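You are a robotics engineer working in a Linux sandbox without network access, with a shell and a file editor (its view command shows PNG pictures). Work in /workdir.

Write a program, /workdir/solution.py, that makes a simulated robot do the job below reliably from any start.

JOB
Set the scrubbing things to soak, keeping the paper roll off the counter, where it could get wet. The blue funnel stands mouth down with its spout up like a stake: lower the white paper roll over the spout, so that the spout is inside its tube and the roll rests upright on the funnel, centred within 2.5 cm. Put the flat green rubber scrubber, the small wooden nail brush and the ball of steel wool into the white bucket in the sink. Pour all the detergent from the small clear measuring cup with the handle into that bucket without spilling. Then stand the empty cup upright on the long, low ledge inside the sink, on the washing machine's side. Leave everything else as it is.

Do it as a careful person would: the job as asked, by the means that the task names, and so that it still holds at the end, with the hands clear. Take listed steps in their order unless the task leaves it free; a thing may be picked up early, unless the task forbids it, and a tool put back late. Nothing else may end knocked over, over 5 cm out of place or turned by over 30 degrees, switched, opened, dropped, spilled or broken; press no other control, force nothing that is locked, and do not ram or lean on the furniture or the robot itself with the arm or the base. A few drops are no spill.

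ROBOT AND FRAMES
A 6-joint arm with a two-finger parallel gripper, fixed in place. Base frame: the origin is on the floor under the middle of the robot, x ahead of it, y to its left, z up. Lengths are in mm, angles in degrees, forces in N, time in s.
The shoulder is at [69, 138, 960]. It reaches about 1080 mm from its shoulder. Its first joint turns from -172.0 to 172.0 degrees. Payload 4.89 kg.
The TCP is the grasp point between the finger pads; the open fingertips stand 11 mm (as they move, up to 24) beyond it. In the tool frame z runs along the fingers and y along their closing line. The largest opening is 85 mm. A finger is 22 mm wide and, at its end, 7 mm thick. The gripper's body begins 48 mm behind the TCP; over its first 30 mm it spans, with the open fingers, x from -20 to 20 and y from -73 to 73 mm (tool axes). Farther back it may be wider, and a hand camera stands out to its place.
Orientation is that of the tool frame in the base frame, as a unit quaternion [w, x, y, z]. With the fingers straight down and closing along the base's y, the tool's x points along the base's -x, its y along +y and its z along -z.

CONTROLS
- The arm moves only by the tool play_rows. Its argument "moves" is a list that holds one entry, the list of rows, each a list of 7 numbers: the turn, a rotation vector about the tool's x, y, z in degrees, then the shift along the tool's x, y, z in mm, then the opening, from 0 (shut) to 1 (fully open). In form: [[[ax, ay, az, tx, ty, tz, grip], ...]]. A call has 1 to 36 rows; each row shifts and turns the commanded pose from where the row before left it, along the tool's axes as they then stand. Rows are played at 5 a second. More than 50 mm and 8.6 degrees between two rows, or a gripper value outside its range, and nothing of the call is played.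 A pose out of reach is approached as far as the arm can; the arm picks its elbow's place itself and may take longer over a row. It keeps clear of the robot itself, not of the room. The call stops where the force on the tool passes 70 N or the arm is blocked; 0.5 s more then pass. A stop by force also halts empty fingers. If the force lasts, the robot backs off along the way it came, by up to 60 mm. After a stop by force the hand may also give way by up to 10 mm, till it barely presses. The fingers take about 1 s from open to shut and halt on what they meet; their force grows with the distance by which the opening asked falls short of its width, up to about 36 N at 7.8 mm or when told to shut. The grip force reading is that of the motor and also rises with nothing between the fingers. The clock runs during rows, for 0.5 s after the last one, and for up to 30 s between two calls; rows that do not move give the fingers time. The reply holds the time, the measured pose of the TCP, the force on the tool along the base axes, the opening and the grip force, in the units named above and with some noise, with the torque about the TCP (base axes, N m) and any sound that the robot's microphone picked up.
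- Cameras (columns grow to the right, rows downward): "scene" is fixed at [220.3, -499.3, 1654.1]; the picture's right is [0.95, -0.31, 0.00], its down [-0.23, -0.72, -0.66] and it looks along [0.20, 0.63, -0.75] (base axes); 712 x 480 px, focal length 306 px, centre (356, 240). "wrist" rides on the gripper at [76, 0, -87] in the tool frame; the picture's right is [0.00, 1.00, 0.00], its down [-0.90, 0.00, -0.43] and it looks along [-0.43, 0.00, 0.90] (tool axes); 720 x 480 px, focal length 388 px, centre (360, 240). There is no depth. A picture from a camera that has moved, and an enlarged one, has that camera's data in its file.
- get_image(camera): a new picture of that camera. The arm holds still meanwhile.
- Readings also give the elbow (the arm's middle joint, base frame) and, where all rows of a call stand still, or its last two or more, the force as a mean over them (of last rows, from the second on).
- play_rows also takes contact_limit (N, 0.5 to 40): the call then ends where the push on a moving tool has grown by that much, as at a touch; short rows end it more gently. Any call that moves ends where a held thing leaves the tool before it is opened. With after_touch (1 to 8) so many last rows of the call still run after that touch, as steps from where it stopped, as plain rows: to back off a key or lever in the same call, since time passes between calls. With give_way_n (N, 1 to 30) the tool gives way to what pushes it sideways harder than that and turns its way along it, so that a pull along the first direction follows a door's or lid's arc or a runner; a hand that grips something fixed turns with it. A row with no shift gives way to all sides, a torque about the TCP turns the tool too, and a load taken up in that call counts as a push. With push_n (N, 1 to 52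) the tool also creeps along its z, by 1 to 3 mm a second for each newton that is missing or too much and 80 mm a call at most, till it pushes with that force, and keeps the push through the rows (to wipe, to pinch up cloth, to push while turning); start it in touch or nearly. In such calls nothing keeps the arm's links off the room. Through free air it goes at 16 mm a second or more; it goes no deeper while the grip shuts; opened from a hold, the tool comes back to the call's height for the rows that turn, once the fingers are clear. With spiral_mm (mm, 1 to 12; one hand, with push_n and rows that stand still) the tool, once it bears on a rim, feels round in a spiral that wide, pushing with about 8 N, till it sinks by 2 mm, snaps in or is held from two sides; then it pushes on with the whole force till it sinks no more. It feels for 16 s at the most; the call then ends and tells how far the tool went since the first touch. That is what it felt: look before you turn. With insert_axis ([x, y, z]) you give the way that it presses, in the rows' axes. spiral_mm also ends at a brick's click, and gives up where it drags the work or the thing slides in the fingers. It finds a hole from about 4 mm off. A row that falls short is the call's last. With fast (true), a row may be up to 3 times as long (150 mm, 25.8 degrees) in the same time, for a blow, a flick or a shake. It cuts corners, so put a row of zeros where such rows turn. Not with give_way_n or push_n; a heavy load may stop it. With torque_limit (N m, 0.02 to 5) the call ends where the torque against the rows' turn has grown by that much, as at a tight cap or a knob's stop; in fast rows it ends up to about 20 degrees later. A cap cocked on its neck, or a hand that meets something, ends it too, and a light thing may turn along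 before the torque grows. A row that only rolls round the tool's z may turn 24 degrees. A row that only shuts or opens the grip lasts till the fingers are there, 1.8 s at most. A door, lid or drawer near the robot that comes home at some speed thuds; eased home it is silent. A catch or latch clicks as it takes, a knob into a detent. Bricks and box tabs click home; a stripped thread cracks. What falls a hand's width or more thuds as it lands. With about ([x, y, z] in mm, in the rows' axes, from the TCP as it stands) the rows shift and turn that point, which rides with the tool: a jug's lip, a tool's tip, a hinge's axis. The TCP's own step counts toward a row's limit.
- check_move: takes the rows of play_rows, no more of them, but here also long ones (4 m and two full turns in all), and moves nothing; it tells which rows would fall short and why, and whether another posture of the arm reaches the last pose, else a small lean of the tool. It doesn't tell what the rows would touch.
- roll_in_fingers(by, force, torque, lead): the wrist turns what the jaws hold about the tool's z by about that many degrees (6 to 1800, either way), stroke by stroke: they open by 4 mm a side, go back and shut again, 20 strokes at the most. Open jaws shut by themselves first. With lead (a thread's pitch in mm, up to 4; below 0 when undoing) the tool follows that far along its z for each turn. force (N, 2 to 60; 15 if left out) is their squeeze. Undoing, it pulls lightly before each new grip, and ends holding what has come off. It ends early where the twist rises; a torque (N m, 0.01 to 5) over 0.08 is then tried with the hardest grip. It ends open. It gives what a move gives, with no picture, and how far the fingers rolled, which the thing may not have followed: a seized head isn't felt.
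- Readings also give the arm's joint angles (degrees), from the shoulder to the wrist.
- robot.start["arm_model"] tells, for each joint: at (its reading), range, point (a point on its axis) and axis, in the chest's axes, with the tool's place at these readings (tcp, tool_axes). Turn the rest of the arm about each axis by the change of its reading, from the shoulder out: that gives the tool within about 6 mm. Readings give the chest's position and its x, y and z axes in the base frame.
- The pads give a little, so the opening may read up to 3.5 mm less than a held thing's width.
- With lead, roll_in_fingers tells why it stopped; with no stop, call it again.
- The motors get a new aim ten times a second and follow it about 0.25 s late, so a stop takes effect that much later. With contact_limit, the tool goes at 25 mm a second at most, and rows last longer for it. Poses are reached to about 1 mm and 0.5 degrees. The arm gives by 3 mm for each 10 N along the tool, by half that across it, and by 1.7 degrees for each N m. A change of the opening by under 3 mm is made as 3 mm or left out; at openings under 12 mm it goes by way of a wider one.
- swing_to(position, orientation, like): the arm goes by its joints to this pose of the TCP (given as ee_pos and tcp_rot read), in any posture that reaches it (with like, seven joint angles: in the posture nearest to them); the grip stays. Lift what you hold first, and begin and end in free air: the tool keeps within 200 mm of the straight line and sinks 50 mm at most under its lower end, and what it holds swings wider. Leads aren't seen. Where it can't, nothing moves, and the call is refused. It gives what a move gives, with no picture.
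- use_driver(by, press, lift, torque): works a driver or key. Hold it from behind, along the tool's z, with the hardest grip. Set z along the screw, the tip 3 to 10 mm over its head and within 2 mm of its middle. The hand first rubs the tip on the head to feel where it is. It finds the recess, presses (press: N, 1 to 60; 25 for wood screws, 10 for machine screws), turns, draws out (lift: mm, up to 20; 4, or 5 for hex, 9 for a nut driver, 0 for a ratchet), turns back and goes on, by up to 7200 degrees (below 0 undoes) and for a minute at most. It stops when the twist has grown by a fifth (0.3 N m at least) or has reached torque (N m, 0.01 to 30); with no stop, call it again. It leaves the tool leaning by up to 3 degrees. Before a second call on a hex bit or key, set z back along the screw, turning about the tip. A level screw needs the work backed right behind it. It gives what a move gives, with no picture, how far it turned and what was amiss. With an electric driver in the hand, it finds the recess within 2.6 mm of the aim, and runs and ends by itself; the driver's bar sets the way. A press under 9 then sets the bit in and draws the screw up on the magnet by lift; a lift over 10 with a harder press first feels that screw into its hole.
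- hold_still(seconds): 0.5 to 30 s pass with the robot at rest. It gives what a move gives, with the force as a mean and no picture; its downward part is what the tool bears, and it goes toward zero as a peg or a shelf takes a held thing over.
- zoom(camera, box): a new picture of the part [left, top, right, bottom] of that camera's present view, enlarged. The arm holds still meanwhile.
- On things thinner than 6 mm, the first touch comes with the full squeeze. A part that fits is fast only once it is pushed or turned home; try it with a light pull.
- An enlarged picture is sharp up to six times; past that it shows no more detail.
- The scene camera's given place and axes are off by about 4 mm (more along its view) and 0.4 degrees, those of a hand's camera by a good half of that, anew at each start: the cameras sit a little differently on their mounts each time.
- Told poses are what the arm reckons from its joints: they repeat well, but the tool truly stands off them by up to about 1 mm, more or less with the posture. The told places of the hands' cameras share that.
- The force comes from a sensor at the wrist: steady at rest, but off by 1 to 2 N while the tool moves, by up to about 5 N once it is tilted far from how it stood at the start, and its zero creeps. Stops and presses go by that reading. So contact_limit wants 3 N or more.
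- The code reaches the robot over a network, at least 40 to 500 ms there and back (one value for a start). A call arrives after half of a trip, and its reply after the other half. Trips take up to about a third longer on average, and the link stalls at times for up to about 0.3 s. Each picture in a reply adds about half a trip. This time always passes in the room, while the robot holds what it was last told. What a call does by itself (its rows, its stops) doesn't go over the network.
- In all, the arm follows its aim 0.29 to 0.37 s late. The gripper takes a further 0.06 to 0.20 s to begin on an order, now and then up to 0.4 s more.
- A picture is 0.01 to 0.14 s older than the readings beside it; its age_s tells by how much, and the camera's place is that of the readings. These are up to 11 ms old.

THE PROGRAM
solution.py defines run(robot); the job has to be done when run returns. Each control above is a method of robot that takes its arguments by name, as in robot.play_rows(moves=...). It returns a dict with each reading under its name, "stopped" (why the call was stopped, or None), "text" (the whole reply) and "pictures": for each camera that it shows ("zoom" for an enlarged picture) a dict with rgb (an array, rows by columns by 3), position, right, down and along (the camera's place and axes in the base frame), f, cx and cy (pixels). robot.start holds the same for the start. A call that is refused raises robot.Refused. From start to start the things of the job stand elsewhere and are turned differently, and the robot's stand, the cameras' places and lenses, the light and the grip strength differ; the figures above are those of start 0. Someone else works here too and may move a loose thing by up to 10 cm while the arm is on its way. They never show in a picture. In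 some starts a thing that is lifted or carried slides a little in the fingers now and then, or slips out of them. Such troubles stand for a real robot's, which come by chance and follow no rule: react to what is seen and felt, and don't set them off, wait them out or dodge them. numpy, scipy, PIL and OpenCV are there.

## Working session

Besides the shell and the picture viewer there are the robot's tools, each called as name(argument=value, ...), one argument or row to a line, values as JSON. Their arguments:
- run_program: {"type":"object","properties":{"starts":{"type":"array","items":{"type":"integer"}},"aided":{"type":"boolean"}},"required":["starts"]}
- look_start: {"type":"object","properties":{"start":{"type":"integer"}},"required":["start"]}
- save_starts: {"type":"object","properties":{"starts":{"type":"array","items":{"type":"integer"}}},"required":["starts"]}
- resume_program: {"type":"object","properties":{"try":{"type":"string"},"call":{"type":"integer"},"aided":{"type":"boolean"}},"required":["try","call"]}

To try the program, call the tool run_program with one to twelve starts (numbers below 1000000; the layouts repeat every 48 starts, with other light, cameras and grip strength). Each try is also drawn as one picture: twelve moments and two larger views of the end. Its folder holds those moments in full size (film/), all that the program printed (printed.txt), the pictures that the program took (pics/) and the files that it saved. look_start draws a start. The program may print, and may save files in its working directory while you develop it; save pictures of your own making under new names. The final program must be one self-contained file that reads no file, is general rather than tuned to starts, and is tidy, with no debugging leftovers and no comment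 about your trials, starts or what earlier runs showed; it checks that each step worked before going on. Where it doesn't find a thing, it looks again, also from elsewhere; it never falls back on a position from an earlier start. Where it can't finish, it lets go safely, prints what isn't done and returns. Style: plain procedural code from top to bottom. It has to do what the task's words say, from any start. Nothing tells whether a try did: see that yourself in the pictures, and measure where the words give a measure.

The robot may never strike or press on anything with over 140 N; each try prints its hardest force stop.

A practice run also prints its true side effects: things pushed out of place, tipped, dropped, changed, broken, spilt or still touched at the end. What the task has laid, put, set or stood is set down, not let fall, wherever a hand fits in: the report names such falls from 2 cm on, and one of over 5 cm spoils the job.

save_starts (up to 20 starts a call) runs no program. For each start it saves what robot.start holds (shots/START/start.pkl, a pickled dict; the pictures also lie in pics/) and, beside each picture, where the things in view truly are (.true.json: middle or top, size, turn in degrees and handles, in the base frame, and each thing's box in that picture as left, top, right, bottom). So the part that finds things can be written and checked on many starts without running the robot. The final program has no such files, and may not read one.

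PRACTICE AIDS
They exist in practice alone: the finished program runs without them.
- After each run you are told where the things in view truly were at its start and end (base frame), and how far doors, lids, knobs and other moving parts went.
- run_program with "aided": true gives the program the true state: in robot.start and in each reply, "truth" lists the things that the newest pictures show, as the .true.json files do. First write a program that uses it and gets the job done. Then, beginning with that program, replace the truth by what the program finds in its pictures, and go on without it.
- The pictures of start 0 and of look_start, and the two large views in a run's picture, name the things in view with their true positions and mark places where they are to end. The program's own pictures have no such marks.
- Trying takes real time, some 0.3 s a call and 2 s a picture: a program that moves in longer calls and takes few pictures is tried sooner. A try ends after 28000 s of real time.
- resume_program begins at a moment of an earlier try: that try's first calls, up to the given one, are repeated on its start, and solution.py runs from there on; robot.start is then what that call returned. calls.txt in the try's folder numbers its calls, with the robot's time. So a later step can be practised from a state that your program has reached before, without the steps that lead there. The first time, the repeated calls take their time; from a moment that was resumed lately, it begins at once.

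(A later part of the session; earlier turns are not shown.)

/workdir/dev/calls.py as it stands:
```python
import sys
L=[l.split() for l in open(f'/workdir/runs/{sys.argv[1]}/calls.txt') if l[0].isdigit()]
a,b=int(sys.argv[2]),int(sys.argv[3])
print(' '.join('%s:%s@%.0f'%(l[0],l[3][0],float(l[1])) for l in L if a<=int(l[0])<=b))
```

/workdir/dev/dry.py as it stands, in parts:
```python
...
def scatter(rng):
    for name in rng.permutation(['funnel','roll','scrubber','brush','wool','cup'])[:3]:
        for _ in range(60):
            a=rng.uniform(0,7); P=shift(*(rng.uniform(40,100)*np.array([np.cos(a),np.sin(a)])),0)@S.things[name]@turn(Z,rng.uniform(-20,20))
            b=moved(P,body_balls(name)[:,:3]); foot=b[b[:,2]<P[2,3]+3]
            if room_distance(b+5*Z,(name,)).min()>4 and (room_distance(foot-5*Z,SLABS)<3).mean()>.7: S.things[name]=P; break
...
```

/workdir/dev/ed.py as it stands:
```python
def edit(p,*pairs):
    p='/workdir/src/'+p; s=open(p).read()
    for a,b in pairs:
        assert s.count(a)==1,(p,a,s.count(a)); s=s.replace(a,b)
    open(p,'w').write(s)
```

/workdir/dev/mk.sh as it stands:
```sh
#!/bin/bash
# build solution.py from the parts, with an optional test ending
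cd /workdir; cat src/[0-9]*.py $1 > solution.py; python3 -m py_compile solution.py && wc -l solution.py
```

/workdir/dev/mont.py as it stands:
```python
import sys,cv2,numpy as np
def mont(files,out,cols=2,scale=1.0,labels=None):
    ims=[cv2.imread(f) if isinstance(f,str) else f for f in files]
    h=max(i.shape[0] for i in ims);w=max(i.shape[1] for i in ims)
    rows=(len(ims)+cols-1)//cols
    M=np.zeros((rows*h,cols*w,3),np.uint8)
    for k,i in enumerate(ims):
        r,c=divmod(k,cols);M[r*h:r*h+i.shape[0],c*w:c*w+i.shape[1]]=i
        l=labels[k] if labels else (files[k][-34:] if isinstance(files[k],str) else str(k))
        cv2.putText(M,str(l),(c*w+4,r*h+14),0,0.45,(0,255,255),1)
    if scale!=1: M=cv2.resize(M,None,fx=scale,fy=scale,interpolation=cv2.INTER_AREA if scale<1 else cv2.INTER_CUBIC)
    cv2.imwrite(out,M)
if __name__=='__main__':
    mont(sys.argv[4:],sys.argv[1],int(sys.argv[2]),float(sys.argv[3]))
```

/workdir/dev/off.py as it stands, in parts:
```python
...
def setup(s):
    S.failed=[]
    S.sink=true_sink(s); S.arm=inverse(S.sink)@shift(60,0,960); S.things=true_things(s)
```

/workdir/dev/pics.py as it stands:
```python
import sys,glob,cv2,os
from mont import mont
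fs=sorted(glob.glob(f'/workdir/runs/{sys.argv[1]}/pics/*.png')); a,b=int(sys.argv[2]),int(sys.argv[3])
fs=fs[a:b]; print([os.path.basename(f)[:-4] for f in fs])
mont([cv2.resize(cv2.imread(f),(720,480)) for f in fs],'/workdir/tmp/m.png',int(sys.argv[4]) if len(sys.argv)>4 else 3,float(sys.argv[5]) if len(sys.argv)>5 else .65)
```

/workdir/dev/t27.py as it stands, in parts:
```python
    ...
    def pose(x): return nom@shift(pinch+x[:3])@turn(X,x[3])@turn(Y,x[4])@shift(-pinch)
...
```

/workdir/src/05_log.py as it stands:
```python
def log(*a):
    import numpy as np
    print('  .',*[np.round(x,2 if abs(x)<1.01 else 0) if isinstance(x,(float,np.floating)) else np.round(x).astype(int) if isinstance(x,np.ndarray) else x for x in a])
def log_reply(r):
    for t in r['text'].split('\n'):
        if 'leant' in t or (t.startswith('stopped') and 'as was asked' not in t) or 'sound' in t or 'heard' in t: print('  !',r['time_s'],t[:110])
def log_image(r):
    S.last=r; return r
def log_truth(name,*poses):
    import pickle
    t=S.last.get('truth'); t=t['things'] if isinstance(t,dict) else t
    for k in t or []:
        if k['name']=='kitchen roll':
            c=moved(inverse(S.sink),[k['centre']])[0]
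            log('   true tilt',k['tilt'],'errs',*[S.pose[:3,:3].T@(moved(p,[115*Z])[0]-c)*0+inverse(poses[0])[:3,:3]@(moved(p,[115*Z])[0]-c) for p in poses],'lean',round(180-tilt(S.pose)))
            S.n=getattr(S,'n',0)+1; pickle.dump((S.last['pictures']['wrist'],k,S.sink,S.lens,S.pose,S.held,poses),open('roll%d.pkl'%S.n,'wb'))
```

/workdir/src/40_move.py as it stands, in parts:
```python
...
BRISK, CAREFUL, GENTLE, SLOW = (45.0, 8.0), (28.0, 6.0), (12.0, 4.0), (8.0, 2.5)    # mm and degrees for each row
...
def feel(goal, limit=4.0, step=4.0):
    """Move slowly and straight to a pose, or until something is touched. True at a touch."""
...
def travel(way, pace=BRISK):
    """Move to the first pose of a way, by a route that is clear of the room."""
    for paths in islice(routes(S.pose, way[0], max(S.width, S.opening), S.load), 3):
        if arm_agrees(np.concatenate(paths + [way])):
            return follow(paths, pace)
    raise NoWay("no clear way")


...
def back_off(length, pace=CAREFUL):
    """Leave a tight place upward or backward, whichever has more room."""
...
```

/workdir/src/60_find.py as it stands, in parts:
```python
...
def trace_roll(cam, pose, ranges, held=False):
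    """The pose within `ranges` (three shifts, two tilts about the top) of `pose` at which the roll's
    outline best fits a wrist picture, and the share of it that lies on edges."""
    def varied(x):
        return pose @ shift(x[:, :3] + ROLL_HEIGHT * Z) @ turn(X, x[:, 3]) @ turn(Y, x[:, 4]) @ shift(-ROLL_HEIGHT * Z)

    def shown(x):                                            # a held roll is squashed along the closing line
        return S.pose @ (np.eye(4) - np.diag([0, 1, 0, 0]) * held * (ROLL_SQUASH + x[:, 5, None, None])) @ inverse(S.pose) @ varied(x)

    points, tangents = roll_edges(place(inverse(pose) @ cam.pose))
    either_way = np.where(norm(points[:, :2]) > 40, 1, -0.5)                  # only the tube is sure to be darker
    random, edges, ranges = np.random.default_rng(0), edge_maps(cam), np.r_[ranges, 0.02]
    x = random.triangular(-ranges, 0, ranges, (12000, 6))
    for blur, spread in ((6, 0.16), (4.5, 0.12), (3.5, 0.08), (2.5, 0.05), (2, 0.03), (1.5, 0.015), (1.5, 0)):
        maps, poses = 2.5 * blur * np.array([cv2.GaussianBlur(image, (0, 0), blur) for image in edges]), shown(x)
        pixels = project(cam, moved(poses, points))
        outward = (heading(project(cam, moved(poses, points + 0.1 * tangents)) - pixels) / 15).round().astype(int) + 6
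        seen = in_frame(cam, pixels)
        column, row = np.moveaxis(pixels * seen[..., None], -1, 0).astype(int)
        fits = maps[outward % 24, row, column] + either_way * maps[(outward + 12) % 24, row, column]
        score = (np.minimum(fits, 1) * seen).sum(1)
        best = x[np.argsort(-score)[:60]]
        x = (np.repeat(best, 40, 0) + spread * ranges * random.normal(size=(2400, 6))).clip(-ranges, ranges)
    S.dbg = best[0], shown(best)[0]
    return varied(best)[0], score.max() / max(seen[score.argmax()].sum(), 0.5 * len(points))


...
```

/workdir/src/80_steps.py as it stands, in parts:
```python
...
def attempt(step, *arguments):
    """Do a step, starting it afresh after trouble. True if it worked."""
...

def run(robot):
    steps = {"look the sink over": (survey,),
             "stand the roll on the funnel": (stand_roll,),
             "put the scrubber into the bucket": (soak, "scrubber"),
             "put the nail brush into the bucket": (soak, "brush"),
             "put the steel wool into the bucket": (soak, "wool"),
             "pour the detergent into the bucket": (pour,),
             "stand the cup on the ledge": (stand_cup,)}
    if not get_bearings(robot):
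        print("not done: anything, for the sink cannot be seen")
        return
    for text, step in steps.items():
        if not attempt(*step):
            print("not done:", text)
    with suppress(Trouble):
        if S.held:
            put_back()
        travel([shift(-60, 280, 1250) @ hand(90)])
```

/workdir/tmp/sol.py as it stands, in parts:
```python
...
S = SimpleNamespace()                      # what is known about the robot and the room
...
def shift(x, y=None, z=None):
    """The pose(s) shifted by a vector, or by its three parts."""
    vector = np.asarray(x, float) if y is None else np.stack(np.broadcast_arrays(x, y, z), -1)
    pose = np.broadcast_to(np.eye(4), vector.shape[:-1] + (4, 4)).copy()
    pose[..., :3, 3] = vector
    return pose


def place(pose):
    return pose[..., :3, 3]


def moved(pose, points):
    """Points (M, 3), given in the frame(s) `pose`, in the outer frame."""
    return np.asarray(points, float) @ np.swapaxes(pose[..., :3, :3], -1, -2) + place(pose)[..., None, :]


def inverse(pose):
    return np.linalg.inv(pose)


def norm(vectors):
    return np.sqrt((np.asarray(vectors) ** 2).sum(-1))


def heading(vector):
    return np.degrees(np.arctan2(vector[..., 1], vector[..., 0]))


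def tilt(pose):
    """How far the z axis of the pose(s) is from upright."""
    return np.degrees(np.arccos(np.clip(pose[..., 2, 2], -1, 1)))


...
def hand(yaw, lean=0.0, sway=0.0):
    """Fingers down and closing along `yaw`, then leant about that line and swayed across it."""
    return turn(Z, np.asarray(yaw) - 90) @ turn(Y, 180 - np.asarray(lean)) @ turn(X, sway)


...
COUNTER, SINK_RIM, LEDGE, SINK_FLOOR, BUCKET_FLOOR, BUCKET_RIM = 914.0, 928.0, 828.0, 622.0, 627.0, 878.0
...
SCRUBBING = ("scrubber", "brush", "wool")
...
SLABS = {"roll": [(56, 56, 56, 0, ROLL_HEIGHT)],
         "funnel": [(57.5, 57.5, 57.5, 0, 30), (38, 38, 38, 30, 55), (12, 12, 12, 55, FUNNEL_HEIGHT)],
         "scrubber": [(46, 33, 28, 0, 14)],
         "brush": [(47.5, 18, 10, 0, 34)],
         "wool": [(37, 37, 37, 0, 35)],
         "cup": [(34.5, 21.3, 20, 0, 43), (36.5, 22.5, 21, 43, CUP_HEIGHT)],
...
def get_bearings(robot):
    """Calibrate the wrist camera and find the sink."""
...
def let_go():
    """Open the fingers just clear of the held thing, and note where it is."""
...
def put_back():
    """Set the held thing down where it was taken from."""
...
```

```bash
cd /workdir/dev && export OMP_NUM_THREADS=1; (timeout 560 python3 dry.py 1 $(seq 0 35) > ../tmp/dry1.txt 2>&1 & timeout 560 python3 dry.py 2 $(seq 35 -1 0) > ../tmp/dry2.txt 2>&1; wait); cat ../tmp/dry1.txt ../tmp/dry2.txt | awk 'NF>6 || $6>25'; wc -l ../tmp/dry[12].txt
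```

```text
1 0 rows 605 cpu 13 no clear way; no clear way; no clear way; no clear way; FAILED soak scrubber [321.7 450.9 928. ]
1 2 rows 619 cpu 10 no clear way; no clear way; no clear way; no clear way; FAILED soak scrubber [324.4 463.  928. ]
1 22 rows 653 cpu 9 no clear way; no clear way; no clear way; no clear way; FAILED soak scrubber [329.6 469.7 928. ]
1 25 rows 638 cpu 7 no clear way; no clear way; no clear way; no clear way; FAILED soak scrubber [278. 494. 928.]
1 26 rows 674 cpu 6 no clear way; no clear way; no clear way; no clear way; FAILED soak scrubber [324.4 453.  928. ]
1 27 rows 738 cpu 7 no clear way; no clear way; no clear way; no clear way; FAILED soak scrubber [315.2 478.5 928. ]
1 30 rows 829 cpu 11 drawn
1 32 rows 702 cpu 10 no clear way; no clear way; no clear way; no clear way; FAILED soak scrubber [324.4 449.3 928. ]
2 30 rows 854 cpu 9 no clear way; no clear way; no clear way; no clear way; FAILED soak scrubber [328.7 469.4 928. ]; drawn
2 28 rows 712 cpu 11 no clear way; no clear way; no clear way; no clear way; FAILED soak scrubber [328.9 449.4 928. ]
2 27 rows 825 cpu 11 drawn
2 23 rows 629 cpu 10 no clear way; no clear way; no clear way; no clear way; FAILED soak scrubber [227.1 500.4 928. ]
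2 21 rows 681 cpu 9 no clear way; no clear way; no clear way; no clear way; FAILED soak scrubber [327.8 440.1 928. ]
2 20 rows 767 cpu 8 drawn
2 19 rows 614 cpu 6 no clear way; no clear way; no clear way; no clear way; FAILED soak scrubber [312.4 451.6 928. ]
2 10 rows 608 cpu 7 no clear way; no clear way; no clear way; no clear way; FAILED soak scrubber [320.6 463.1 928. ]
2 7 rows 682 cpu 8 no clear way; no clear way; no clear way; no clear way; FAILED soak scrubber [330.9 472.2 928. ]
2 6 rows 904 cpu 105 no clear way; no clear way
2 4 rows 694 cpu 11 no clear way; no clear way; no clear way; no clear way; FAILED soak scrubber [323.9 465.5 928. ]
2 3 rows 643 cpu 11 no clear way; no clear way; no clear way; no clear way; FAILED soak scrubber [316.5 471.8 928. ]
  36 ../tmp/dry1.txt
  36 ../tmp/dry2.txt
  72 total
```

```bash
cd /workdir/dev && cat > t33.py <<'E'
import sys
sys.argv=['dry.py','0']
exec(open('dry.py').read())
for seed,s in ((1,25),(2,23),(2,6)):
    setup(s); scatter(np.random.default_rng(seed*100+s)); print(seed,s,{k:(*place(v).round(),round(heading(v[:3,0]))) for k,v in S.things.items()}.__repr__().replace('np.float64',''))
E
python3 t33.py; grep -l "moved\|someone" ../runs/*/printed.txt | head; ls ../runs/044_start9
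```

```text
1 25 {'roll': ((-132.0), (-129.0), (914.0), 118), 'funnel': ((90.0), (-156.0), (914.0), -38), 'scrubber': ((278.0), (494.0), (928.0), 156), 'bucket': ((39.0), (288.0), (0.0), -84), 'brush': ((-229.0), (534.0), (914.0), 78), 'wool': ((-98.0), (637.0), (914.0), -3), 'cup': ((269.0), (569.0), (914.0), 41)}
2 23 {'roll': ((-165.0), (-144.0), (914.0), 93), 'funnel': ((179.0), (-174.0), (914.0), 90), 'scrubber': ((227.0), (500.0), (928.0), 173), 'bucket': ((53.0), (308.0), (0.0), -84), 'brush': ((-136.0), (640.0), (914.0), 10), 'wool': ((13.0), (594.0), (914.0), 179), 'cup': ((225.0), (577.0), (914.0), -85)}
2 6 {'roll': ((37.0), (-186.0), (914.0), 42), 'funnel': ((221.0), (-138.0), (914.0), 21), 'scrubber': ((323.0), (492.0), (928.0), 169), 'bucket': ((35.0), (287.0), (0.0), -84), 'brush': ((-187.0), (635.0), (914.0), 178), 'wool': ((-32.0), (638.0), (914.0), 108), 'cup': ((130.0), (591.0), (914.0), 105)}
../runs/020_start12/printed.txt
../runs/020_start3/printed.txt
calls.txt
film
film.png
pics
printed.txt
roll1.pkl
roll2.pkl
roll3.pkl
solution.py
```

```bash
cd /workdir/dev && python3 - <<'E'
from ed import edit
s=open('/workdir/src/80_steps.py').read()
a=s.index('def run(robot)')
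s=s[:a]+'''def withdraw():
    """Set down what is still held, where it was taken from or else straight below, and move clear."""
    with suppress(Trouble, S.robot.Refused):
        if S.held:
            put_back()
    with suppress(Trouble, S.robot.Refused):
        if S.held and feel(shift(0, 0, BUCKET_FLOOR - S.pose[2, 3]) @ S.pose):
            let_go()
            back_off(70, GENTLE)
        travel([shift(-60, 280, 1250) @ hand(90)])


def run(robot):
    if not get_bearings(robot):
        print("not done: anything, for the sink cannot be seen")
        return
    attempt(survey)
    if not attempt(stand_roll):
        print("not done: standing the roll upright on the funnel")
    left_over = [name for name in SCRUBBING if not attempt(soak, name)]
    for name in left_over:                                   # one of the others may have been in the way
        if not attempt(soak, name):
            print("not done: putting the %s into the bucket" % name)
    if not attempt(pour):
        print("not done: pouring the detergent into the bucket")
    if not attempt(stand_cup):
        print("not done: standing the empty cup on the ledge")
    withdraw()
'''
open('/workdir/src/80_steps.py','w').write(s)
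edit('05_log.py',("    S.last=r; return r\n","""    S.last=r
    t=r.get('truth'); t=t['things'] if isinstance(t,dict) else t
    S.seen=getattr(S,'seen',{})
    for k in t or []:
        n={'kitchen roll':'roll','funnel':'funnel','silicone scrubber':'scrubber','bucket':'bucket','nail brush':'brush','steel scourer':'wool','measuring cup':'cup'}.get(k['name'])
        if n:
            c=moved(inverse(S.sink),[k['centre']])[0]; o=S.seen.get(n,k['centre']); S.seen[n]=k['centre']; o=moved(inverse(S.sink),[o])[0]
            if norm(c-o)>12 and abs(c[2]-o[2])<30 and n!=S.held: log('MOVED',n,o,c)
            if n==S.held and n!='roll':
                e=S.pose@inverse(S.grip); d=moved(inverse(e),[c])[0]-[0,0,SLABS[n][-1][4]/2]
                if norm(d)>8 or abs(k['tilt']-tilt(e))>6: log('SLID',n,d,k['tilt'],tilt(e))
    return r
"""))
edit('60_find.py',("    S.dbg = best[0], shown(best)[0]\n",""))
E
./mk.sh
```

```text
1531 solution.py
```

run_program(
  starts=[9,30,51,54,57,60,63,66],
  aided=true,
)

```text
start 9: the program ran to its end; ended at 455 s after 185 calls; force stops 0; side effects: measuring cup tipped; measuring cup was dropped, not set down; picture: runs/045_start9/film.png
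truly, at the start (base frame, mm): kitchen roll middle [47.0, -682.0, 1029.0], turned -50.0 degrees; funnel middle [189.0, -865.0, 976.0], turned -44.0 degrees; silicone scrubber middle [834.0, -559.0, 935.0], turned -135.0 degrees; bucket middle [504.0, -532.0, 751.0], turned -129.0 degrees; nail brush middle [590.0, -121.0, 931.0], turned 46.0 degrees; steel scourer middle [642.0, -191.0, 931.0], turned -58.0 degrees; measuring cup middle [853.0, -442.0, 957.0], turned -88.0 degrees; sink ledge top [277.0, -713.0, 828.0], turned -135.0 degrees
truly, at the end (base frame, mm): kitchen roll middle [179.0, -854.0, 1085.0], turned 46.0 degrees; funnel middle [189.0, -865.0, 976.0], turned -44.0 degrees; silicone scrubber middle [538.0, -444.0, 633.0], turned -26.0 degrees; bucket middle [504.0, -532.0, 751.0], turned -129.0 degrees; nail brush middle [561.0, -458.0, 656.0], turned 45.0 degrees; steel scourer middle [450.0, -514.0, 643.0], turned -155.0 degrees; measuring cup middle [467.0, -471.0, 675.0], turned 135.0 degrees; sink ledge top [277.0, -713.0, 828.0], turned -135.0 degrees; swivel spout middle [638.0, -655.0, 1019.0], turned to 35.5 degrees (shut -35.0, open 60.0); bucket handle middle [418.0, -638.0, 886.0], turned to -0.0 degrees (shut 0.0, open 164.0); night light middle [809.0, -271.0, 1216.0], turned -45.0 degrees; cold tap handle middle [673.0, -708.0, 969.0], turned to 0.0 degrees (shut 0.0, open 80.0); hand soap pump middle [381.0, -826.0, 976.0], slid to -0.0 (shut 0.0, open 9.0)
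truly, parts that move: hand soap pump slides from 0 (shut) to 9 (open) mm: -0 at the start, -0 to -0 on the way, -0 at the end; swivel spout turns from -35 (shut) to 60 (open) degrees: 35.5 at the start, 35.5 to 35.5 on the way, 35.5 at the end; cold tap handle turns from 0 (shut) to 80 (open) degrees: 0 at the start, 0 to 0 on the way, 0 at the end; bucket handle turns from 0 (shut) to 164 (open) degrees: -0 at the start, -0 to -0 on the way, -0 at the end; hot tap handle turns from 0 (shut) to 80 (open) degrees: 0 at the start, 0 to 0 on the way, 0 at the end; castile soap pump slides from 0 (shut) to 9 (open) mm: -0 at the start, -0 to -0 on the way, -0 at the end; soil level dial turns from 0 (shut) to 114 (open) degrees: 76 at the start, 76 to 76 on the way, 76 at the end; wash temperature dial turns from 0 (shut) to 114 (open) degrees: 76 at the start, 76 to 76 on the way, 76 at the end
  . trace 0.78 [-15  -9   0] 4.0
  . trace 0.78 [ 0 -3 -1] 0.19
  . held 0.66 [19 -3 -4  2 -2 -5] 5.0
  .    true tilt 5 errs [-10   1   3] [ 0 -1 -2] lean 35
  . held 0.64 [-12  41 -10  -3   0 -13] 9.0
  .    true tilt 9 errs [  7 -20  10] [-1  1 -2] lean 31
  . held 0.63 [ 0  0 -1  1  0 -1] 0.45
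  .    true tilt 0 errs [-1  0 -1] [ 0  0 -2] lean 34
  . roll touch 5.0 0.0 0.0
  . trace 0.76 [0 1 0] 2.0
  . roll off [ 0  2 55] 2.0
  .    true tilt 2 errs [ 0  1 -1] lean 34
  . SLID scrubber [ 3 10 -2] 26 26.0
  . scrubber touch -6.0 limit 18
  . scrubber in bucket 0.93 [ -5   1 -16]
  . brush touch -6.0 limit 24
  . brush in bucket 0.92 [ -3   1 -20]
  . wool touch -4.0 limit 10
  . MOVED brush [ 19 371 656] [ 20 383 656]
  . wool in bucket 0.59 [ -4  -1 -21]
  ! 351.6 heard: thud
  ! 351.6 stopped in row 11: the held thing left the tool; the commanded pose is now the measured one
trouble: the cup slipped out of the fingers
trouble: no clear way
trouble: no clear way
trouble: no clear way
not done: pouring the detergent into the bucket
trouble: the emptied cup is not in the hand
not done: standing the empty cup on the ledge

start 30: the program ran to its end; ended at 439 s after 174 calls; force stops 0; side effects: none; picture: runs/045_start30/film.png
truly, at the start (base frame, mm): kitchen roll middle [-1.0, -579.0, 1029.0], turned 149.0 degrees; funnel middle [283.0, -871.0, 976.0], turned -126.0 degrees; silicone scrubber middle [798.0, -453.0, 935.0], turned -135.0 degrees; bucket middle [499.0, -424.0, 751.0], turned -129.0 degrees; nail brush middle [582.0, -19.0, 931.0], turned -36.0 degrees; steel scourer middle [718.0, -173.0, 931.0], turned 150.0 degrees; measuring cup middle [883.0, -341.0, 957.0], turned 9.0 degrees; sink ledge top [242.0, -607.0, 828.0], turned -135.0 degrees; swivel spout middle [603.0, -549.0, 1019.0], turned to 35.5 degrees (shut -35.0, open 60.0); bucket handle middle [413.0, -530.0, 886.0], turned to -0.0 degrees (shut 0.0, open 164.0)
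truly, at the end (base frame, mm): kitchen roll middle [288.0, -864.0, 1086.0], turned -77.0 degrees; funnel middle [284.0, -871.0, 976.0], turned -126.0 degrees; silicone scrubber middle [484.0, -357.0, 633.0], turned 61.0 degrees; bucket middle [497.0, -422.0, 751.0], turned -128.0 degrees; nail brush middle [513.0, -430.0, 643.0], turned -150.0 degrees; steel scourer middle [522.0, -359.0, 657.0], turned -149.0 degrees; measuring cup middle [248.0, -604.0, 871.0], turned -173.0 degrees; sink ledge top [242.0, -607.0, 828.0], turned -135.0 degrees; swivel spout middle [603.0, -549.0, 1019.0], turned to 35.5 degrees (shut -35.0, open 60.0); bucket handle middle [413.0, -529.0, 886.0], turned to -0.0 degrees (shut 0.0, open 164.0); night light middle [774.0, -165.0, 1216.0], turned -45.0 degrees; cold tap handle middle [638.0, -602.0, 969.0], turned to 0.0 degrees (shut 0.0, open 80.0); hand soap pump middle [378.0, -718.0, 976.0], slid to -0.0 (shut 0.0, open 9.0); outlet test button middle [782.0, -156.0, 1168.0], slid to -0.0 (shut 0.0, open 2.0)
truly, parts that move: swivel spout turns from -35 (shut) to 60 (open) degrees: 35.5 at the start, 35.5 to 35.5 on the way, 35.5 at the end; bucket handle turns from 0 (shut) to 164 (open) degrees: -0 at the start, -0 to -0 on the way, -0 at the end; hand soap pump slides from 0 (shut) to 9 (open) mm: -0 at the start, -0 to -0 on the way, -0 at the end; castile soap pump slides from 0 (shut) to 9 (open) mm: -0 at the start, -0 to -0 on the way, -0 at the end; cold tap handle turns from 0 (shut) to 80 (open) degrees: 0 at the start, 0 to 0 on the way, 0 at the end; hot tap handle turns from 0 (shut) to 80 (open) degrees: 0 at the start, 0 to 0 on the way, 0 at the end; outlet test button slides from 0 (shut) to 2 (open) mm: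 -0 at the start, -0 to -0 on the way, -0 at the end; soil level dial turns from 0 (shut) to 114 (open) degrees: 76 at the start, 76 to 76 on the way, 76 at the end
  . trace 0.77 [-8  7  2] 3.0
  . trace 0.75 [ 0 -1 -2] 0.14
  . held 0.53 [ -4 -22  -4  -3   1  -5] 6.0
  .    true tilt 5 errs [1 8 4] [-3 -3  0] lean 45
  . held 0.46 [1 3 0 0 2 0] 1.0
  .    true tilt 2 errs [-3 -3  0] [-3  0  0] lean 46
  . miss 68.0
  . miss 68.0
  . roll touch 4.0 0.0 -11.0
  . trace 0.76 [10  9  2] 5.0
  . roll off [ 1  3 57] 5.0
  .    true tilt 5 errs [0 2 0] lean 45
  . trace 0.79 [ 2 -2  0] 5.0
  . trace 0.77 [0 1 0] 0.98
  . roll off [ 2  2 57] 0.98
  .    true tilt 1 errs [2 0 0] lean 45
  . SLID scrubber [-8 -9 -4] 14 13.0
  . scrubber touch -0.75 limit 20
  . scrubber in bucket 0.92 [ -3   3 -13]
  . MOVED brush [-175  658  931] [-213  636  931]
  . brush touch -4.0 limit 18
  . brush in bucket 0.54 [29 -4 -9]
  . wool touch -5.0 limit 30
  . wool in bucket 0.51 [ -6  -3 -21]
  . cup left 0.0
  . cup touch -4.0 limit 30
  . MOVED cup [ 52 350 867] [  2   8 871]
  . cup stands 0.74 0.27 0.74

start 51: the program ran to its end; ended at 415 s after 157 calls; force stops 0; side effects: none; picture: runs/045_start51/film.png
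truly, at the start (base frame, mm): kitchen roll middle [492.0, -327.0, 1029.0], turned -126.0 degrees; funnel middle [741.0, -293.0, 976.0], turned -11.0 degrees; silicone scrubber middle [885.0, 344.0, 935.0], turned -90.0 degrees; bucket middle [653.0, 129.0, 751.0], turned -84.0 degrees; nail brush middle [406.0, 471.0, 931.0], turned -126.0 degrees; steel scourer middle [557.0, 463.0, 931.0], turned 6.0 degrees; measuring cup middle [845.0, 472.0, 957.0], turned 130.0 degrees; sink ledge top [600.0, -158.0, 828.0], turned -90.0 degrees
truly, at the end (base frame, mm): kitchen roll middle [732.0, -296.0, 1085.0], turned -131.0 degrees; funnel middle [741.0, -298.0, 976.0], turned -11.0 degrees; silicone scrubber middle [645.0, 92.0, 633.0], turned -172.0 degrees; bucket middle [653.0, 129.0, 751.0], turned -84.0 degrees; nail brush middle [617.0, 210.0, 643.0], turned -40.0 degrees; steel scourer middle [630.0, 108.0, 657.0], turned -174.0 degrees; measuring cup middle [599.0, -153.0, 871.0], turned -49.0 degrees; sink ledge top [600.0, -158.0, 828.0], turned -90.0 degrees; swivel spout middle [814.0, 137.0, 1019.0], turned to 35.5 degrees (shut -35.0, open 60.0); bucket handle middle [667.0, -6.0, 886.0], turned to -0.0 degrees (shut 0.0, open 164.0); night light middle [664.0, 530.0, 1216.0], turned 0.0 degrees; cold tap handle middle [877.0, 125.0, 969.0], turned to 0.0 degrees (shut 0.0, open 80.0)
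truly, parts that move: hand soap pump slides from 0 (shut) to 9 (open) mm: -0 at the start, -0 to -0 on the way, -0 at the end; castile soap pump slides from 0 (shut) to 9 (open) mm: -0 at the start, -0 to -0 on the way, -0 at the end; swivel spout turns from -35 (shut) to 60 (open) degrees: 35.5 at the start, 35.5 to 35.5 on the way, 35.5 at the end; cold tap handle turns from 0 (shut) to 80 (open) degrees: 0 at the start, 0 to 0 on the way, 0 at the end; bucket handle turns from 0 (shut) to 164 (open) degrees: -0 at the start, -0 to -0 on the way, -0 at the end; hot tap handle turns from 0 (shut) to 80 (open) degrees: 0 at the start, 0 to 0 on the way, 0 at the end; soil level dial turns from 0 (shut) to 114 (open) degrees: 76 at the start, 76 to 76 on the way, 76 at the end; wash temperature dial turns from 0 (shut) to 114 (open) degrees: 76 at the start, 76 to 76 on the way, 76 at the end
  . trace 0.81 [-10   0   0] 2.0
  . trace 0.77 [-1  0  0] 0.36
  . held 0.68 [ 0 -3  0 -1  1  0] 1.0
  .    true tilt 1 errs [-1  1  0] [-1  1 -1] lean 12
  . held 0.74 [ 0 -2 -1 -1  1 -1] 3.0
  .    true tilt 2 errs [0 1 0] [-1  0 -1] lean 12
  . roll touch 6.0 0.0 0.0
  . trace 0.84 [-2 -4  1] 0.26
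  . roll off [-2 -5 56] 0.26
  .    true tilt 0 errs [-2  0  0] lean 12
trouble: the scrubber is not between the fingers
  . MOVED scrubber [285 503 935] [304 474 935]
  . SLID scrubber [ 1 14 -2] 19 20.0
  . scrubber touch -0.69 limit 30
  . scrubber in bucket 0.94 [  2   1 -18]
  . brush touch -6.0 limit 16
  . brush in bucket 0.9 [ 0 -1 -1]
  . wool touch -0.87 limit 20
  . wool in bucket 0.45 [ -5   1 -24]
  . cup left 0.0
  . cup touch -3.0 limit 30
  . MOVED cup [ 50 328 866] [ -2   6 871]
  . cup stands 0.66 0.3 0.67

start 54: the program ran to its end; ended at 351 s after 142 calls; force stops 0; side effects: none; picture: runs/045_start54/film.png
truly, at the start (base frame, mm): kitchen roll middle [609.0, -364.0, 1029.0], turned 47.0 degrees; funnel middle [778.0, -369.0, 976.0], turned 2.0 degrees; silicone scrubber middle [884.0, 294.0, 935.0], turned -90.0 degrees; bucket middle [635.0, 79.0, 751.0], turned -84.0 degrees; nail brush middle [413.0, 427.0, 931.0], turned 178.0 degrees; steel scourer middle [568.0, 430.0, 931.0], turned 108.0 degrees; measuring cup middle [730.0, 383.0, 957.0], turned 105.0 degrees; sink ledge top [600.0, -208.0, 828.0], turned -90.0 degrees
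truly, at the end (base frame, mm): kitchen roll middle [772.0, -372.0, 1086.0], turned 45.0 degrees; funnel middle [778.0, -376.0, 976.0], turned 2.0 degrees; silicone scrubber middle [593.0, 83.0, 633.0], turned 157.0 degrees; bucket middle [635.0, 79.0, 751.0], turned -84.0 degrees; nail brush middle [604.0, 161.0, 648.0], turned 140.0 degrees; steel scourer middle [637.0, 39.0, 643.0], turned -98.0 degrees; measuring cup middle [601.0, -198.0, 871.0], turned -46.0 degrees; sink ledge top [600.0, -208.0, 828.0], turned -90.0 degrees; swivel spout middle [814.0, 88.0, 1019.0], turned to 35.5 degrees (shut -35.0, open 60.0); bucket handle middle [649.0, -56.0, 886.0], turned to -0.0 degrees (shut 0.0, open 164.0); cold tap handle middle [877.0, 75.0, 969.0], turned to 0.0 degrees (shut 0.0, open 80.0); hand soap pump middle [756.0, -215.0, 976.0], slid to -0.0 (shut 0.0, open 9.0)
truly, parts that move: hand soap pump slides from 0 (shut) to 9 (open) mm: -0 at the start, -0 to -0 on the way, -0 at the end; castile soap pump slides from 0 (shut) to 9 (open) mm: -0 at the start, -0 to -0 on the way, -0 at the end; swivel spout turns from -35 (shut) to 60 (open) degrees: 35.5 at the start, 35.5 to 35.5 on the way, 35.5 at the end; cold tap handle turns from 0 (shut) to 80 (open) degrees: 0 at the start, 0 to 0 on the way, 0 at the end; bucket handle turns from 0 (shut) to 164 (open) degrees: -0 at the start, -0 to -0 on the way, -0 at the end; hot tap handle turns from 0 (shut) to 80 (open) degrees: 0 at the start, 0 to 0 on the way, 0 at the end; soil level dial turns from 0 (shut) to 114 (open) degrees: 76 at the start, 76 to 76 on the way, 76 at the end; wash temperature dial turns from 0 (shut) to 114 (open) degrees: 76 at the start, 76 to 76 on the way, 76 at the end
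  . trace 0.78 [ -2 -11   2] 2.0
  . trace 0.74 [-2  2 -2] 0.1
  . held 0.61 [ 0 -3 -2  0  1 -2] 0.98
  .    true tilt 0 errs [-2  1  1] [-2  0 -1] lean 24
  . held 0.6 [-1 -4 -2  0  1 -2] 3.0
  .    true tilt 2 errs [-1  1  1] [-2  0 -1] lean 24
  . roll touch 9.0 0.0 0.0
  . trace 0.77 [-1 -5  2] 3.0
  . roll off [-2 -5 57] 3.0
  .    true tilt 3 errs [-2  0  0] lean 24
  . SLID scrubber [ -2 -10  -2] 7 7.0
  . scrubber touch -3.0 limit 24
  . scrubber in bucket 0.93 [-1 -1 -6]
  . brush touch -4.0 limit 26
  . brush in bucket 0.89 [ 4  6 -7]
  . SLID wool [ 4  0 -8] 13 13.0
  . wool touch -0.09 limit 20
  . wool in bucket 0.59 [  1  -1 -12]
  . cup left 0.0
  . cup touch -4.0 limit 30
  . MOVED cup [ 35 326 867] [ -1  11 871]
  . cup stands 0.7 0.7 0.7

start 57: the program ran to its end; ended at 404 s after 156 calls; force stops 0; side effects: none; picture: runs/045_start57/film.png
truly, at the start (base frame, mm): kitchen roll middle [47.0, -682.0, 1029.0], turned -50.0 degrees; funnel middle [189.0, -865.0, 976.0], turned -44.0 degrees; silicone scrubber middle [834.0, -559.0, 935.0], turned -135.0 degrees; bucket middle [504.0, -532.0, 751.0], turned -129.0 degrees; nail brush middle [590.0, -121.0, 931.0], turned 46.0 degrees; steel scourer middle [642.0, -191.0, 931.0], turned -58.0 degrees; measuring cup middle [853.0, -442.0, 957.0], turned -88.0 degrees; sink ledge top [277.0, -713.0, 828.0], turned -135.0 degrees; night light middle [809.0, -271.0, 1216.0], turned -45.0 degrees
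truly, at the end (base frame, mm): kitchen roll middle [178.0, -863.0, 1085.0], turned 76.0 degrees; funnel middle [185.0, -869.0, 976.0], turned -44.0 degrees; silicone scrubber middle [526.0, -479.0, 633.0], turned 99.0 degrees; bucket middle [504.0, -532.0, 751.0], turned -129.0 degrees; nail brush middle [555.0, -468.0, 656.0], turned 46.0 degrees; steel scourer middle [458.0, -505.0, 650.0], turned 121.0 degrees; measuring cup middle [281.0, -706.0, 871.0], turned 99.0 degrees; sink ledge top [277.0, -713.0, 828.0], turned -135.0 degrees; swivel spout middle [638.0, -655.0, 1019.0], turned to 35.5 degrees (shut -35.0, open 60.0); bucket handle middle [418.0, -638.0, 886.0], turned to -0.0 degrees (shut 0.0, open 164.0); night light middle [809.0, -271.0, 1216.0], turned -45.0 degrees; cold tap handle middle [673.0, -708.0, 969.0], turned to 0.0 degrees (shut 0.0, open 80.0); hand soap pump middle [381.0, -826.0, 976.0], slid to -0.0 (shut 0.0, open 9.0)
truly, parts that move: hand soap pump slides from 0 (shut) to 9 (open) mm: -0 at the start, -0 to -0 on the way, -0 at the end; castile soap pump slides from 0 (shut) to 9 (open) mm: -0 at the start, -0 to -0 on the way, -0 at the end; swivel spout turns from -35 (shut) to 60 (open) degrees: 35.5 at the start, 35.5 to 35.5 on the way, 35.5 at the end; cold tap handle turns from 0 (shut) to 80 (open) degrees: 0 at the start, 0 to 0 on the way, 0 at the end; bucket handle turns from 0 (shut) to 164 (open) degrees: -0 at the start, -0 to -0 on the way, -0 at the end; hot tap handle turns from 0 (shut) to 80 (open) degrees: 0 at the start, 0 to 0 on the way, 0 at the end; soil level dial turns from 0 (shut) to 114 (open) degrees: 76 at the start, 76 to 76 on the way, 76 at the end; wash temperature dial turns from 0 (shut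) to 114 (open) degrees: 76 at the start, 76 to 76 on the way, 76 at the end
  . trace 0.78 [-12  -7   2] 3.0
  . trace 0.76 [ 0  0 -1] 0.03
  . held 0.61 [-2 -7 -2  0 -1 -2] 1.0
  .    true tilt 0 errs [-1  3  2] [-2 -1  0] lean 35
  . held 0.62 [ 1 -5 -2  1  0 -2] 3.0
  .    true tilt 2 errs [0 2 2] [1 0 0] lean 35
  . roll touch 9.0 0.0 0.0
  . trace 0.77 [-2 -6  2] 0.26
  . roll off [-1 -7 57] 0.26
  .    true tilt 0 errs [-2  0  1] lean 35
trouble: the scrubber is not between the fingers
  . MOVED scrubber [284 503 935] [280 474 934]
  . SLID scrubber [ -3 -18  -1] 16 18.0
  . scrubber touch -4.0 limit 14
  . scrubber in bucket 0.95 [  3  -6 -13]
  . brush touch -9.0 limit 24
  . brush in bucket 0.89 [  0   2 -17]
  . wool touch -6.0 limit 16
  . wool in bucket 0.51 [  4  -5 -23]
  . cup left 0.0
  . cup touch -3.0 limit 30
  . MOVED cup [ 33 321 867] [ -3   7 871]
  . cup stands 0.68 0.7 0.7

start 60: the program ran to its end; ended at 432 s after 175 calls; force stops 0; side effects: none; picture: runs/045_start60/film.png
truly, at the start (base frame, mm): kitchen roll middle [248.0, -726.0, 1029.0], turned 22.0 degrees; funnel middle [416.0, -836.0, 976.0], turned 60.0 degrees; silicone scrubber middle [904.0, -417.0, 935.0], turned -135.0 degrees; bucket middle [605.0, -389.0, 751.0], turned -129.0 degrees; nail brush middle [683.0, 26.0, 931.0], turned 117.0 degrees; steel scourer middle [801.0, -115.0, 931.0], turned -153.0 degrees; measuring cup middle [883.0, -254.0, 957.0], turned 46.0 degrees; sink ledge top [348.0, -571.0, 828.0], turned -135.0 degrees
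truly, at the end (base frame, mm): kitchen roll middle [413.0, -840.0, 1086.0], turned 23.0 degrees; funnel middle [416.0, -836.0, 976.0], turned 60.0 degrees; silicone scrubber middle [553.0, -381.0, 633.0], turned 111.0 degrees; bucket middle [605.0, -389.0, 751.0], turned -129.0 degrees; nail brush middle [640.0, -311.0, 643.0], turned 94.0 degrees; steel scourer middle [581.0, -395.0, 657.0], turned 6.0 degrees; measuring cup middle [355.0, -568.0, 871.0], turned 179.0 degrees; sink ledge top [348.0, -571.0, 828.0], turned -135.0 degrees; swivel spout middle [709.0, -514.0, 1019.0], turned to 35.5 degrees (shut -35.0, open 60.0); bucket handle middle [519.0, -495.0, 886.0], turned to -0.0 degrees (shut 0.0, open 164.0); night light middle [880.0, -130.0, 1216.0], turned -45.0 degrees; cold tap handle middle [744.0, -567.0, 969.0], turned to 0.0 degrees (shut 0.0, open 80.0); hand soap pump middle [483.0, -684.0, 976.0], slid to -0.0 (shut 0.0, open 9.0)
truly, parts that move: hand soap pump slides from 0 (shut) to 9 (open) mm: -0 at the start, -0 to -0 on the way, -0 at the end; castile soap pump slides from 0 (shut) to 9 (open) mm: -0 at the start, -0 to -0 on the way, -0 at the end; swivel spout turns from -35 (shut) to 60 (open) degrees: 35.5 at the start, 35.5 to 35.5 on the way, 35.5 at the end; cold tap handle turns from 0 (shut) to 80 (open) degrees: 0 at the start, 0 to 0 on the way, 0 at the end; bucket handle turns from 0 (shut) to 164 (open) degrees: -0 at the start, -0 to -0 on the way, -0 at the end; hot tap handle turns from 0 (shut) to 80 (open) degrees: 0 at the start, 0 to 0 on the way, 0 at the end; soil level dial turns from 0 (shut) to 114 (open) degrees: 76 at the start, 76 to 76 on the way, 76 at the end; wash temperature dial turns from 0 (shut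) to 114 (open) degrees: 76 at the start, 76 to 76 on the way, 76 at the end
  . trace 0.76 [1 9 2] 2.0
  . trace 0.76 [ 3  1 -2] 0.27
  . held 0.55 [ 1 16 -4  1 -1 -5] 4.0
  .    true tilt 3 errs [ 0 -3  3] [ 1  5 -1] lean 45
  . held 0.5 [3 1 0 1 1 0] 1.0
  .    true tilt 2 errs [ 0  5 -1] [ 2  6 -1] lean 45
  . miss 68.0
  . roll touch 5.0 0.0 11.0
  . trace 0.74 [ 0 -9  2] 5.0
  . roll off [ 0  3 57] 5.0
  .    true tilt 5 errs [0 2 0] lean 45
  . trace 0.82 [-1 -1  1] 5.0
trouble: a move was cut short: the arm did not get there
  . trace 0.87 [-1  0  0] 2.0
  . SLID scrubber [ -4 -11  -2] 7 7.0
  . scrubber touch -3.0 limit 16
  . scrubber in bucket 0.93 [-3 -2 -6]
  . MOVED brush [-185  662  931] [-153  614  931]
  . brush touch -5.0 limit 16
  . brush in bucket 0.92 [ 0  0 -2]
  . wool touch -0.97 limit 18
  . wool in bucket 0.52 [  0  -8 -20]
  . cup left 0.0
  . cup touch -4.0 limit 30
  . MOVED cup [ 52 349 867] [  2   9 871]
  . cup stands 0.8 0.79 0.8

start 63: the program ran to its end; ended at 392 s after 142 calls; force stops 0; side effects: none; picture: runs/045_start63/film.png
truly, at the start (base frame, mm): kitchen roll middle [687.0, -4.0, 1029.0], turned -141.0 degrees; funnel middle [961.0, 288.0, 976.0], turned -169.0 degrees; silicone scrubber middle [488.0, 763.0, 935.0], turned -45.0 degrees; bucket middle [469.0, 454.0, 751.0], turned -39.0 degrees; nail brush middle [79.0, 481.0, 931.0], turned 13.0 degrees; steel scourer middle [234.0, 699.0, 931.0], turned -101.0 degrees; measuring cup middle [342.0, 782.0, 957.0], turned -40.0 degrees; sink ledge top [642.0, 207.0, 828.0], turned -45.0 degrees
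truly, at the end (base frame, mm): kitchen roll middle [972.0, 292.0, 1085.0], turned 161.0 degrees; funnel middle [961.0, 286.0, 976.0], turned -169.0 degrees; silicone scrubber middle [410.0, 452.0, 633.0], turned -161.0 degrees; bucket middle [469.0, 454.0, 751.0], turned -39.0 degrees; nail brush middle [416.0, 508.0, 654.0], turned -44.0 degrees; steel scourer middle [488.0, 435.0, 643.0], turned -104.0 degrees; measuring cup middle [637.0, 215.0, 871.0], turned 94.0 degrees; sink ledge top [642.0, 207.0, 828.0], turned -45.0 degrees; swivel spout middle [584.0, 567.0, 1019.0], turned to 35.5 degrees (shut -35.0, open 60.0); bucket handle middle [575.0, 368.0, 886.0], turned to -0.0 degrees (shut 0.0, open 164.0); cold tap handle middle [637.0, 602.0, 969.0], turned to 0.0 degrees (shut 0.0, open 80.0)
truly, parts that move: hand soap pump slides from 0 (shut) to 9 (open) mm: -0 at the start, -0 to -0 on the way, -0 at the end; castile soap pump slides from 0 (shut) to 9 (open) mm: -0 at the start, -0 to -0 on the way, -0 at the end; swivel spout turns from -35 (shut) to 60 (open) degrees: 35.5 at the start, 35.5 to 35.5 on the way, 35.5 at the end; cold tap handle turns from 0 (shut) to 80 (open) degrees: 0 at the start, 0 to 0 on the way, 0 at the end; hot tap handle turns from 0 (shut) to 80 (open) degrees: 0 at the start, 0 to 0 on the way, 0 at the end; bucket handle turns from 0 (shut) to 164 (open) degrees: -0 at the start, -0 to -0 on the way, -0 at the end; soil level dial turns from 0 (shut) to 114 (open) degrees: 76 at the start, 76 to 76 on the way, 76 at the end; wash temperature dial turns from 0 (shut) to 114 (open) degrees: 76 at the start, 76 to 76 on the way, 76 at the end
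  . trace 0.76 [-13  -7   1] 4.0
  . trace 0.79 [ 2 -1  0] 0.33
  . held 0.7 [ 1 -4 -1  1  1 -1] 1.0
  .    true tilt 2 errs [-1  2  2] [1 0 0] lean 55
  . held 0.74 [-4 -6 -2 -1  1 -2] 0.72
  .    true tilt 0 errs [0 3 2] [-2  0  0] lean 55
  . roll touch 8.0 0.0 0.0
  . trace 0.79 [-2  1  2] 2.0
  . roll off [-2  1 57] 2.0
  .    true tilt 2 errs [-1  1  1] lean 55
  . SLID scrubber [ -2 -10  -1] 12 13.0
  . scrubber touch -3.0 limit 18
  . scrubber in bucket 0.93 [  1   3 -10]
  . brush touch -7.0 limit 30
  . brush in bucket 0.87 [  8  10 -15]
  . wool touch -5.0 limit 18
  . wool in bucket 0.64 [  0  -3 -16]
  . cup left 0.0
  . cup touch -4.0 limit 30
  . MOVED cup [ 34 268 867] [  1  11 871]
  . cup stands 0.69 0.57 0.69

start 66: the program ran to its end; ended at 394 s after 157 calls; force stops 0; side effects: none; picture: runs/045_start66/film.png
truly, at the start (base frame, mm): kitchen roll middle [82.0, -479.0, 1029.0], turned 36.0 degrees; funnel middle [388.0, -817.0, 976.0], turned -173.0 degrees; silicone scrubber middle [834.0, -346.0, 935.0], turned -135.0 degrees; bucket middle [534.0, -318.0, 751.0], turned -129.0 degrees; nail brush middle [587.0, 9.0, 931.0], turned -14.0 degrees; steel scourer middle [733.0, -82.0, 931.0], turned 73.0 degrees; measuring cup middle [861.0, -180.0, 957.0], turned -98.0 degrees; sink ledge top [277.0, -501.0, 828.0], turned -135.0 degrees; soil level dial middle [19.0, -732.0, 1024.0], turned to 76.0 degrees (shut 0.0, open 114.0); hand soap pump middle [412.0, -613.0, 976.0], slid to -0.0 (shut 0.0, open 9.0); wash temperature dial middle [-57.0, -808.0, 1024.0], turned to 76.0 degrees (shut 0.0, open 114.0)
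truly, at the end (base frame, mm): kitchen roll middle [395.0, -818.0, 1085.0], turned 157.0 degrees; funnel middle [383.0, -822.0, 976.0], turned -174.0 degrees; silicone scrubber middle [487.0, -311.0, 633.0], turned 111.0 degrees; bucket middle [534.0, -318.0, 751.0], turned -129.0 degrees; nail brush middle [561.0, -227.0, 643.0], turned 0.0 degrees; steel scourer middle [571.0, -287.0, 643.0], turned 156.0 degrees; measuring cup middle [283.0, -494.0, 871.0], turned 76.0 degrees; sink ledge top [277.0, -501.0, 828.0], turned -135.0 degrees; swivel spout middle [638.0, -443.0, 1019.0], turned to 35.5 degrees (shut -35.0, open 60.0); bucket handle middle [448.0, -424.0, 886.0], turned to -0.0 degrees (shut 0.0, open 164.0); night light middle [809.0, -59.0, 1216.0], turned -45.0 degrees; cold tap handle middle [673.0, -496.0, 969.0], turned to 0.0 degrees (shut 0.0, open 80.0); outlet test button middle [817.0, -50.0, 1168.0], slid to -0.0 (shut 0.0, open 2.0); hand soap pump middle [412.0, -613.0, 976.0], slid to -0.0 (shut 0.0, open 9.0)
truly, parts that move: soil level dial turns from 0 (shut) to 114 (open) degrees: 76 at the start, 76 to 76 on the way, 76 at the end; hand soap pump slides from 0 (shut) to 9 (open) mm: -0 at the start, -0 to -0 on the way, -0 at the end; wash temperature dial turns from 0 (shut) to 114 (open) degrees: 76 at the start, 76 to 76 on the way, 76 at the end; castile soap pump slides from 0 (shut) to 9 (open) mm: -0 at the start, -0 to -0 on the way, -0 at the end; swivel spout turns from -35 (shut) to 60 (open) degrees: 35.5 at the start, 35.5 to 35.5 on the way, 35.5 at the end; cold tap handle turns from 0 (shut) to 80 (open) degrees: 0 at the start, 0 to 0 on the way, 0 at the end; hot tap handle turns from 0 (shut) to 80 (open) degrees: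 0 at the start, 0 to 0 on the way, 0 at the end; bucket handle turns from 0 (shut) to 164 (open) degrees: -0 at the start, -0 to -0 on the way, -0 at the end
  . trace 0.6 [-8  5  1] 2.0
  . trace 0.71 [ 3  0 -1] 0.28
  . held 0.64 [-6 -2  0 -2  0  0] 0.96
  .    true tilt 0 errs [ 1  1 -1] [-3  0  0] lean 35
  . held 0.59 [-6 -2 -1 -3  1 -1] 3.0
  .    true tilt 2 errs [0 0 0] [-5  0 -1] lean 35
  . roll touch 6.0 0.0 0.0
  . trace 0.74 [-5 -3  0] 1.0
  . roll off [-5 -4 55] 1.0
  .    true tilt 2 errs [-3  1 -1] lean 35
  . SLID scrubber [-2 -9 -1] 7 7.0
  . scrubber touch -4.0 limit 26
  . scrubber in bucket 0.95 [-4 -2 -5]
trouble: the brush is not between the fingers
  . MOVED brush [-142  579  931] [-76 600 931]
  . brush touch -5.0 limit 26
  . brush in bucket 0.92 [-1 -1 -3]
  . wool touch -1.0 limit 18
  . wool in bucket 0.45 [ -1  -3 -12]
  . cup left 0.0
  . cup touch -2.0 limit 30
  . cup stands 0.76 0.75 0.74
```

```bash
cd /workdir && python3 dev/calls.py 045_start9 118 150; ls runs/045_start9/pics/*.png | wc -l; cd dev; python3 pics.py 045_start9 27 36 3 0.6
```

```text
118:g@297 119:p@300 120:p@302 121:p@305 122:p@307 123:p@310 124:c@311 125:p@317 126:p@323 127:g@323 128:p@331 129:p@337 130:h@344 131:p@349 132:p@352 133:h@353 134:p@354 135:p@357 136:p@359 137:c@359 138:p@362 139:g@362 140:c@364 141:p@366 142:g@366 143:c@368 144:p@370 145:g@371 146:c@373 147:p@376 148:g@376 149:c@378 150:p@384
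43
['144_wrist', '147_wrist', '158_scene', '172_wrist', '175_wrist', '178_wrist', '181_wrist', '186_wrist', '189_wrist']
```

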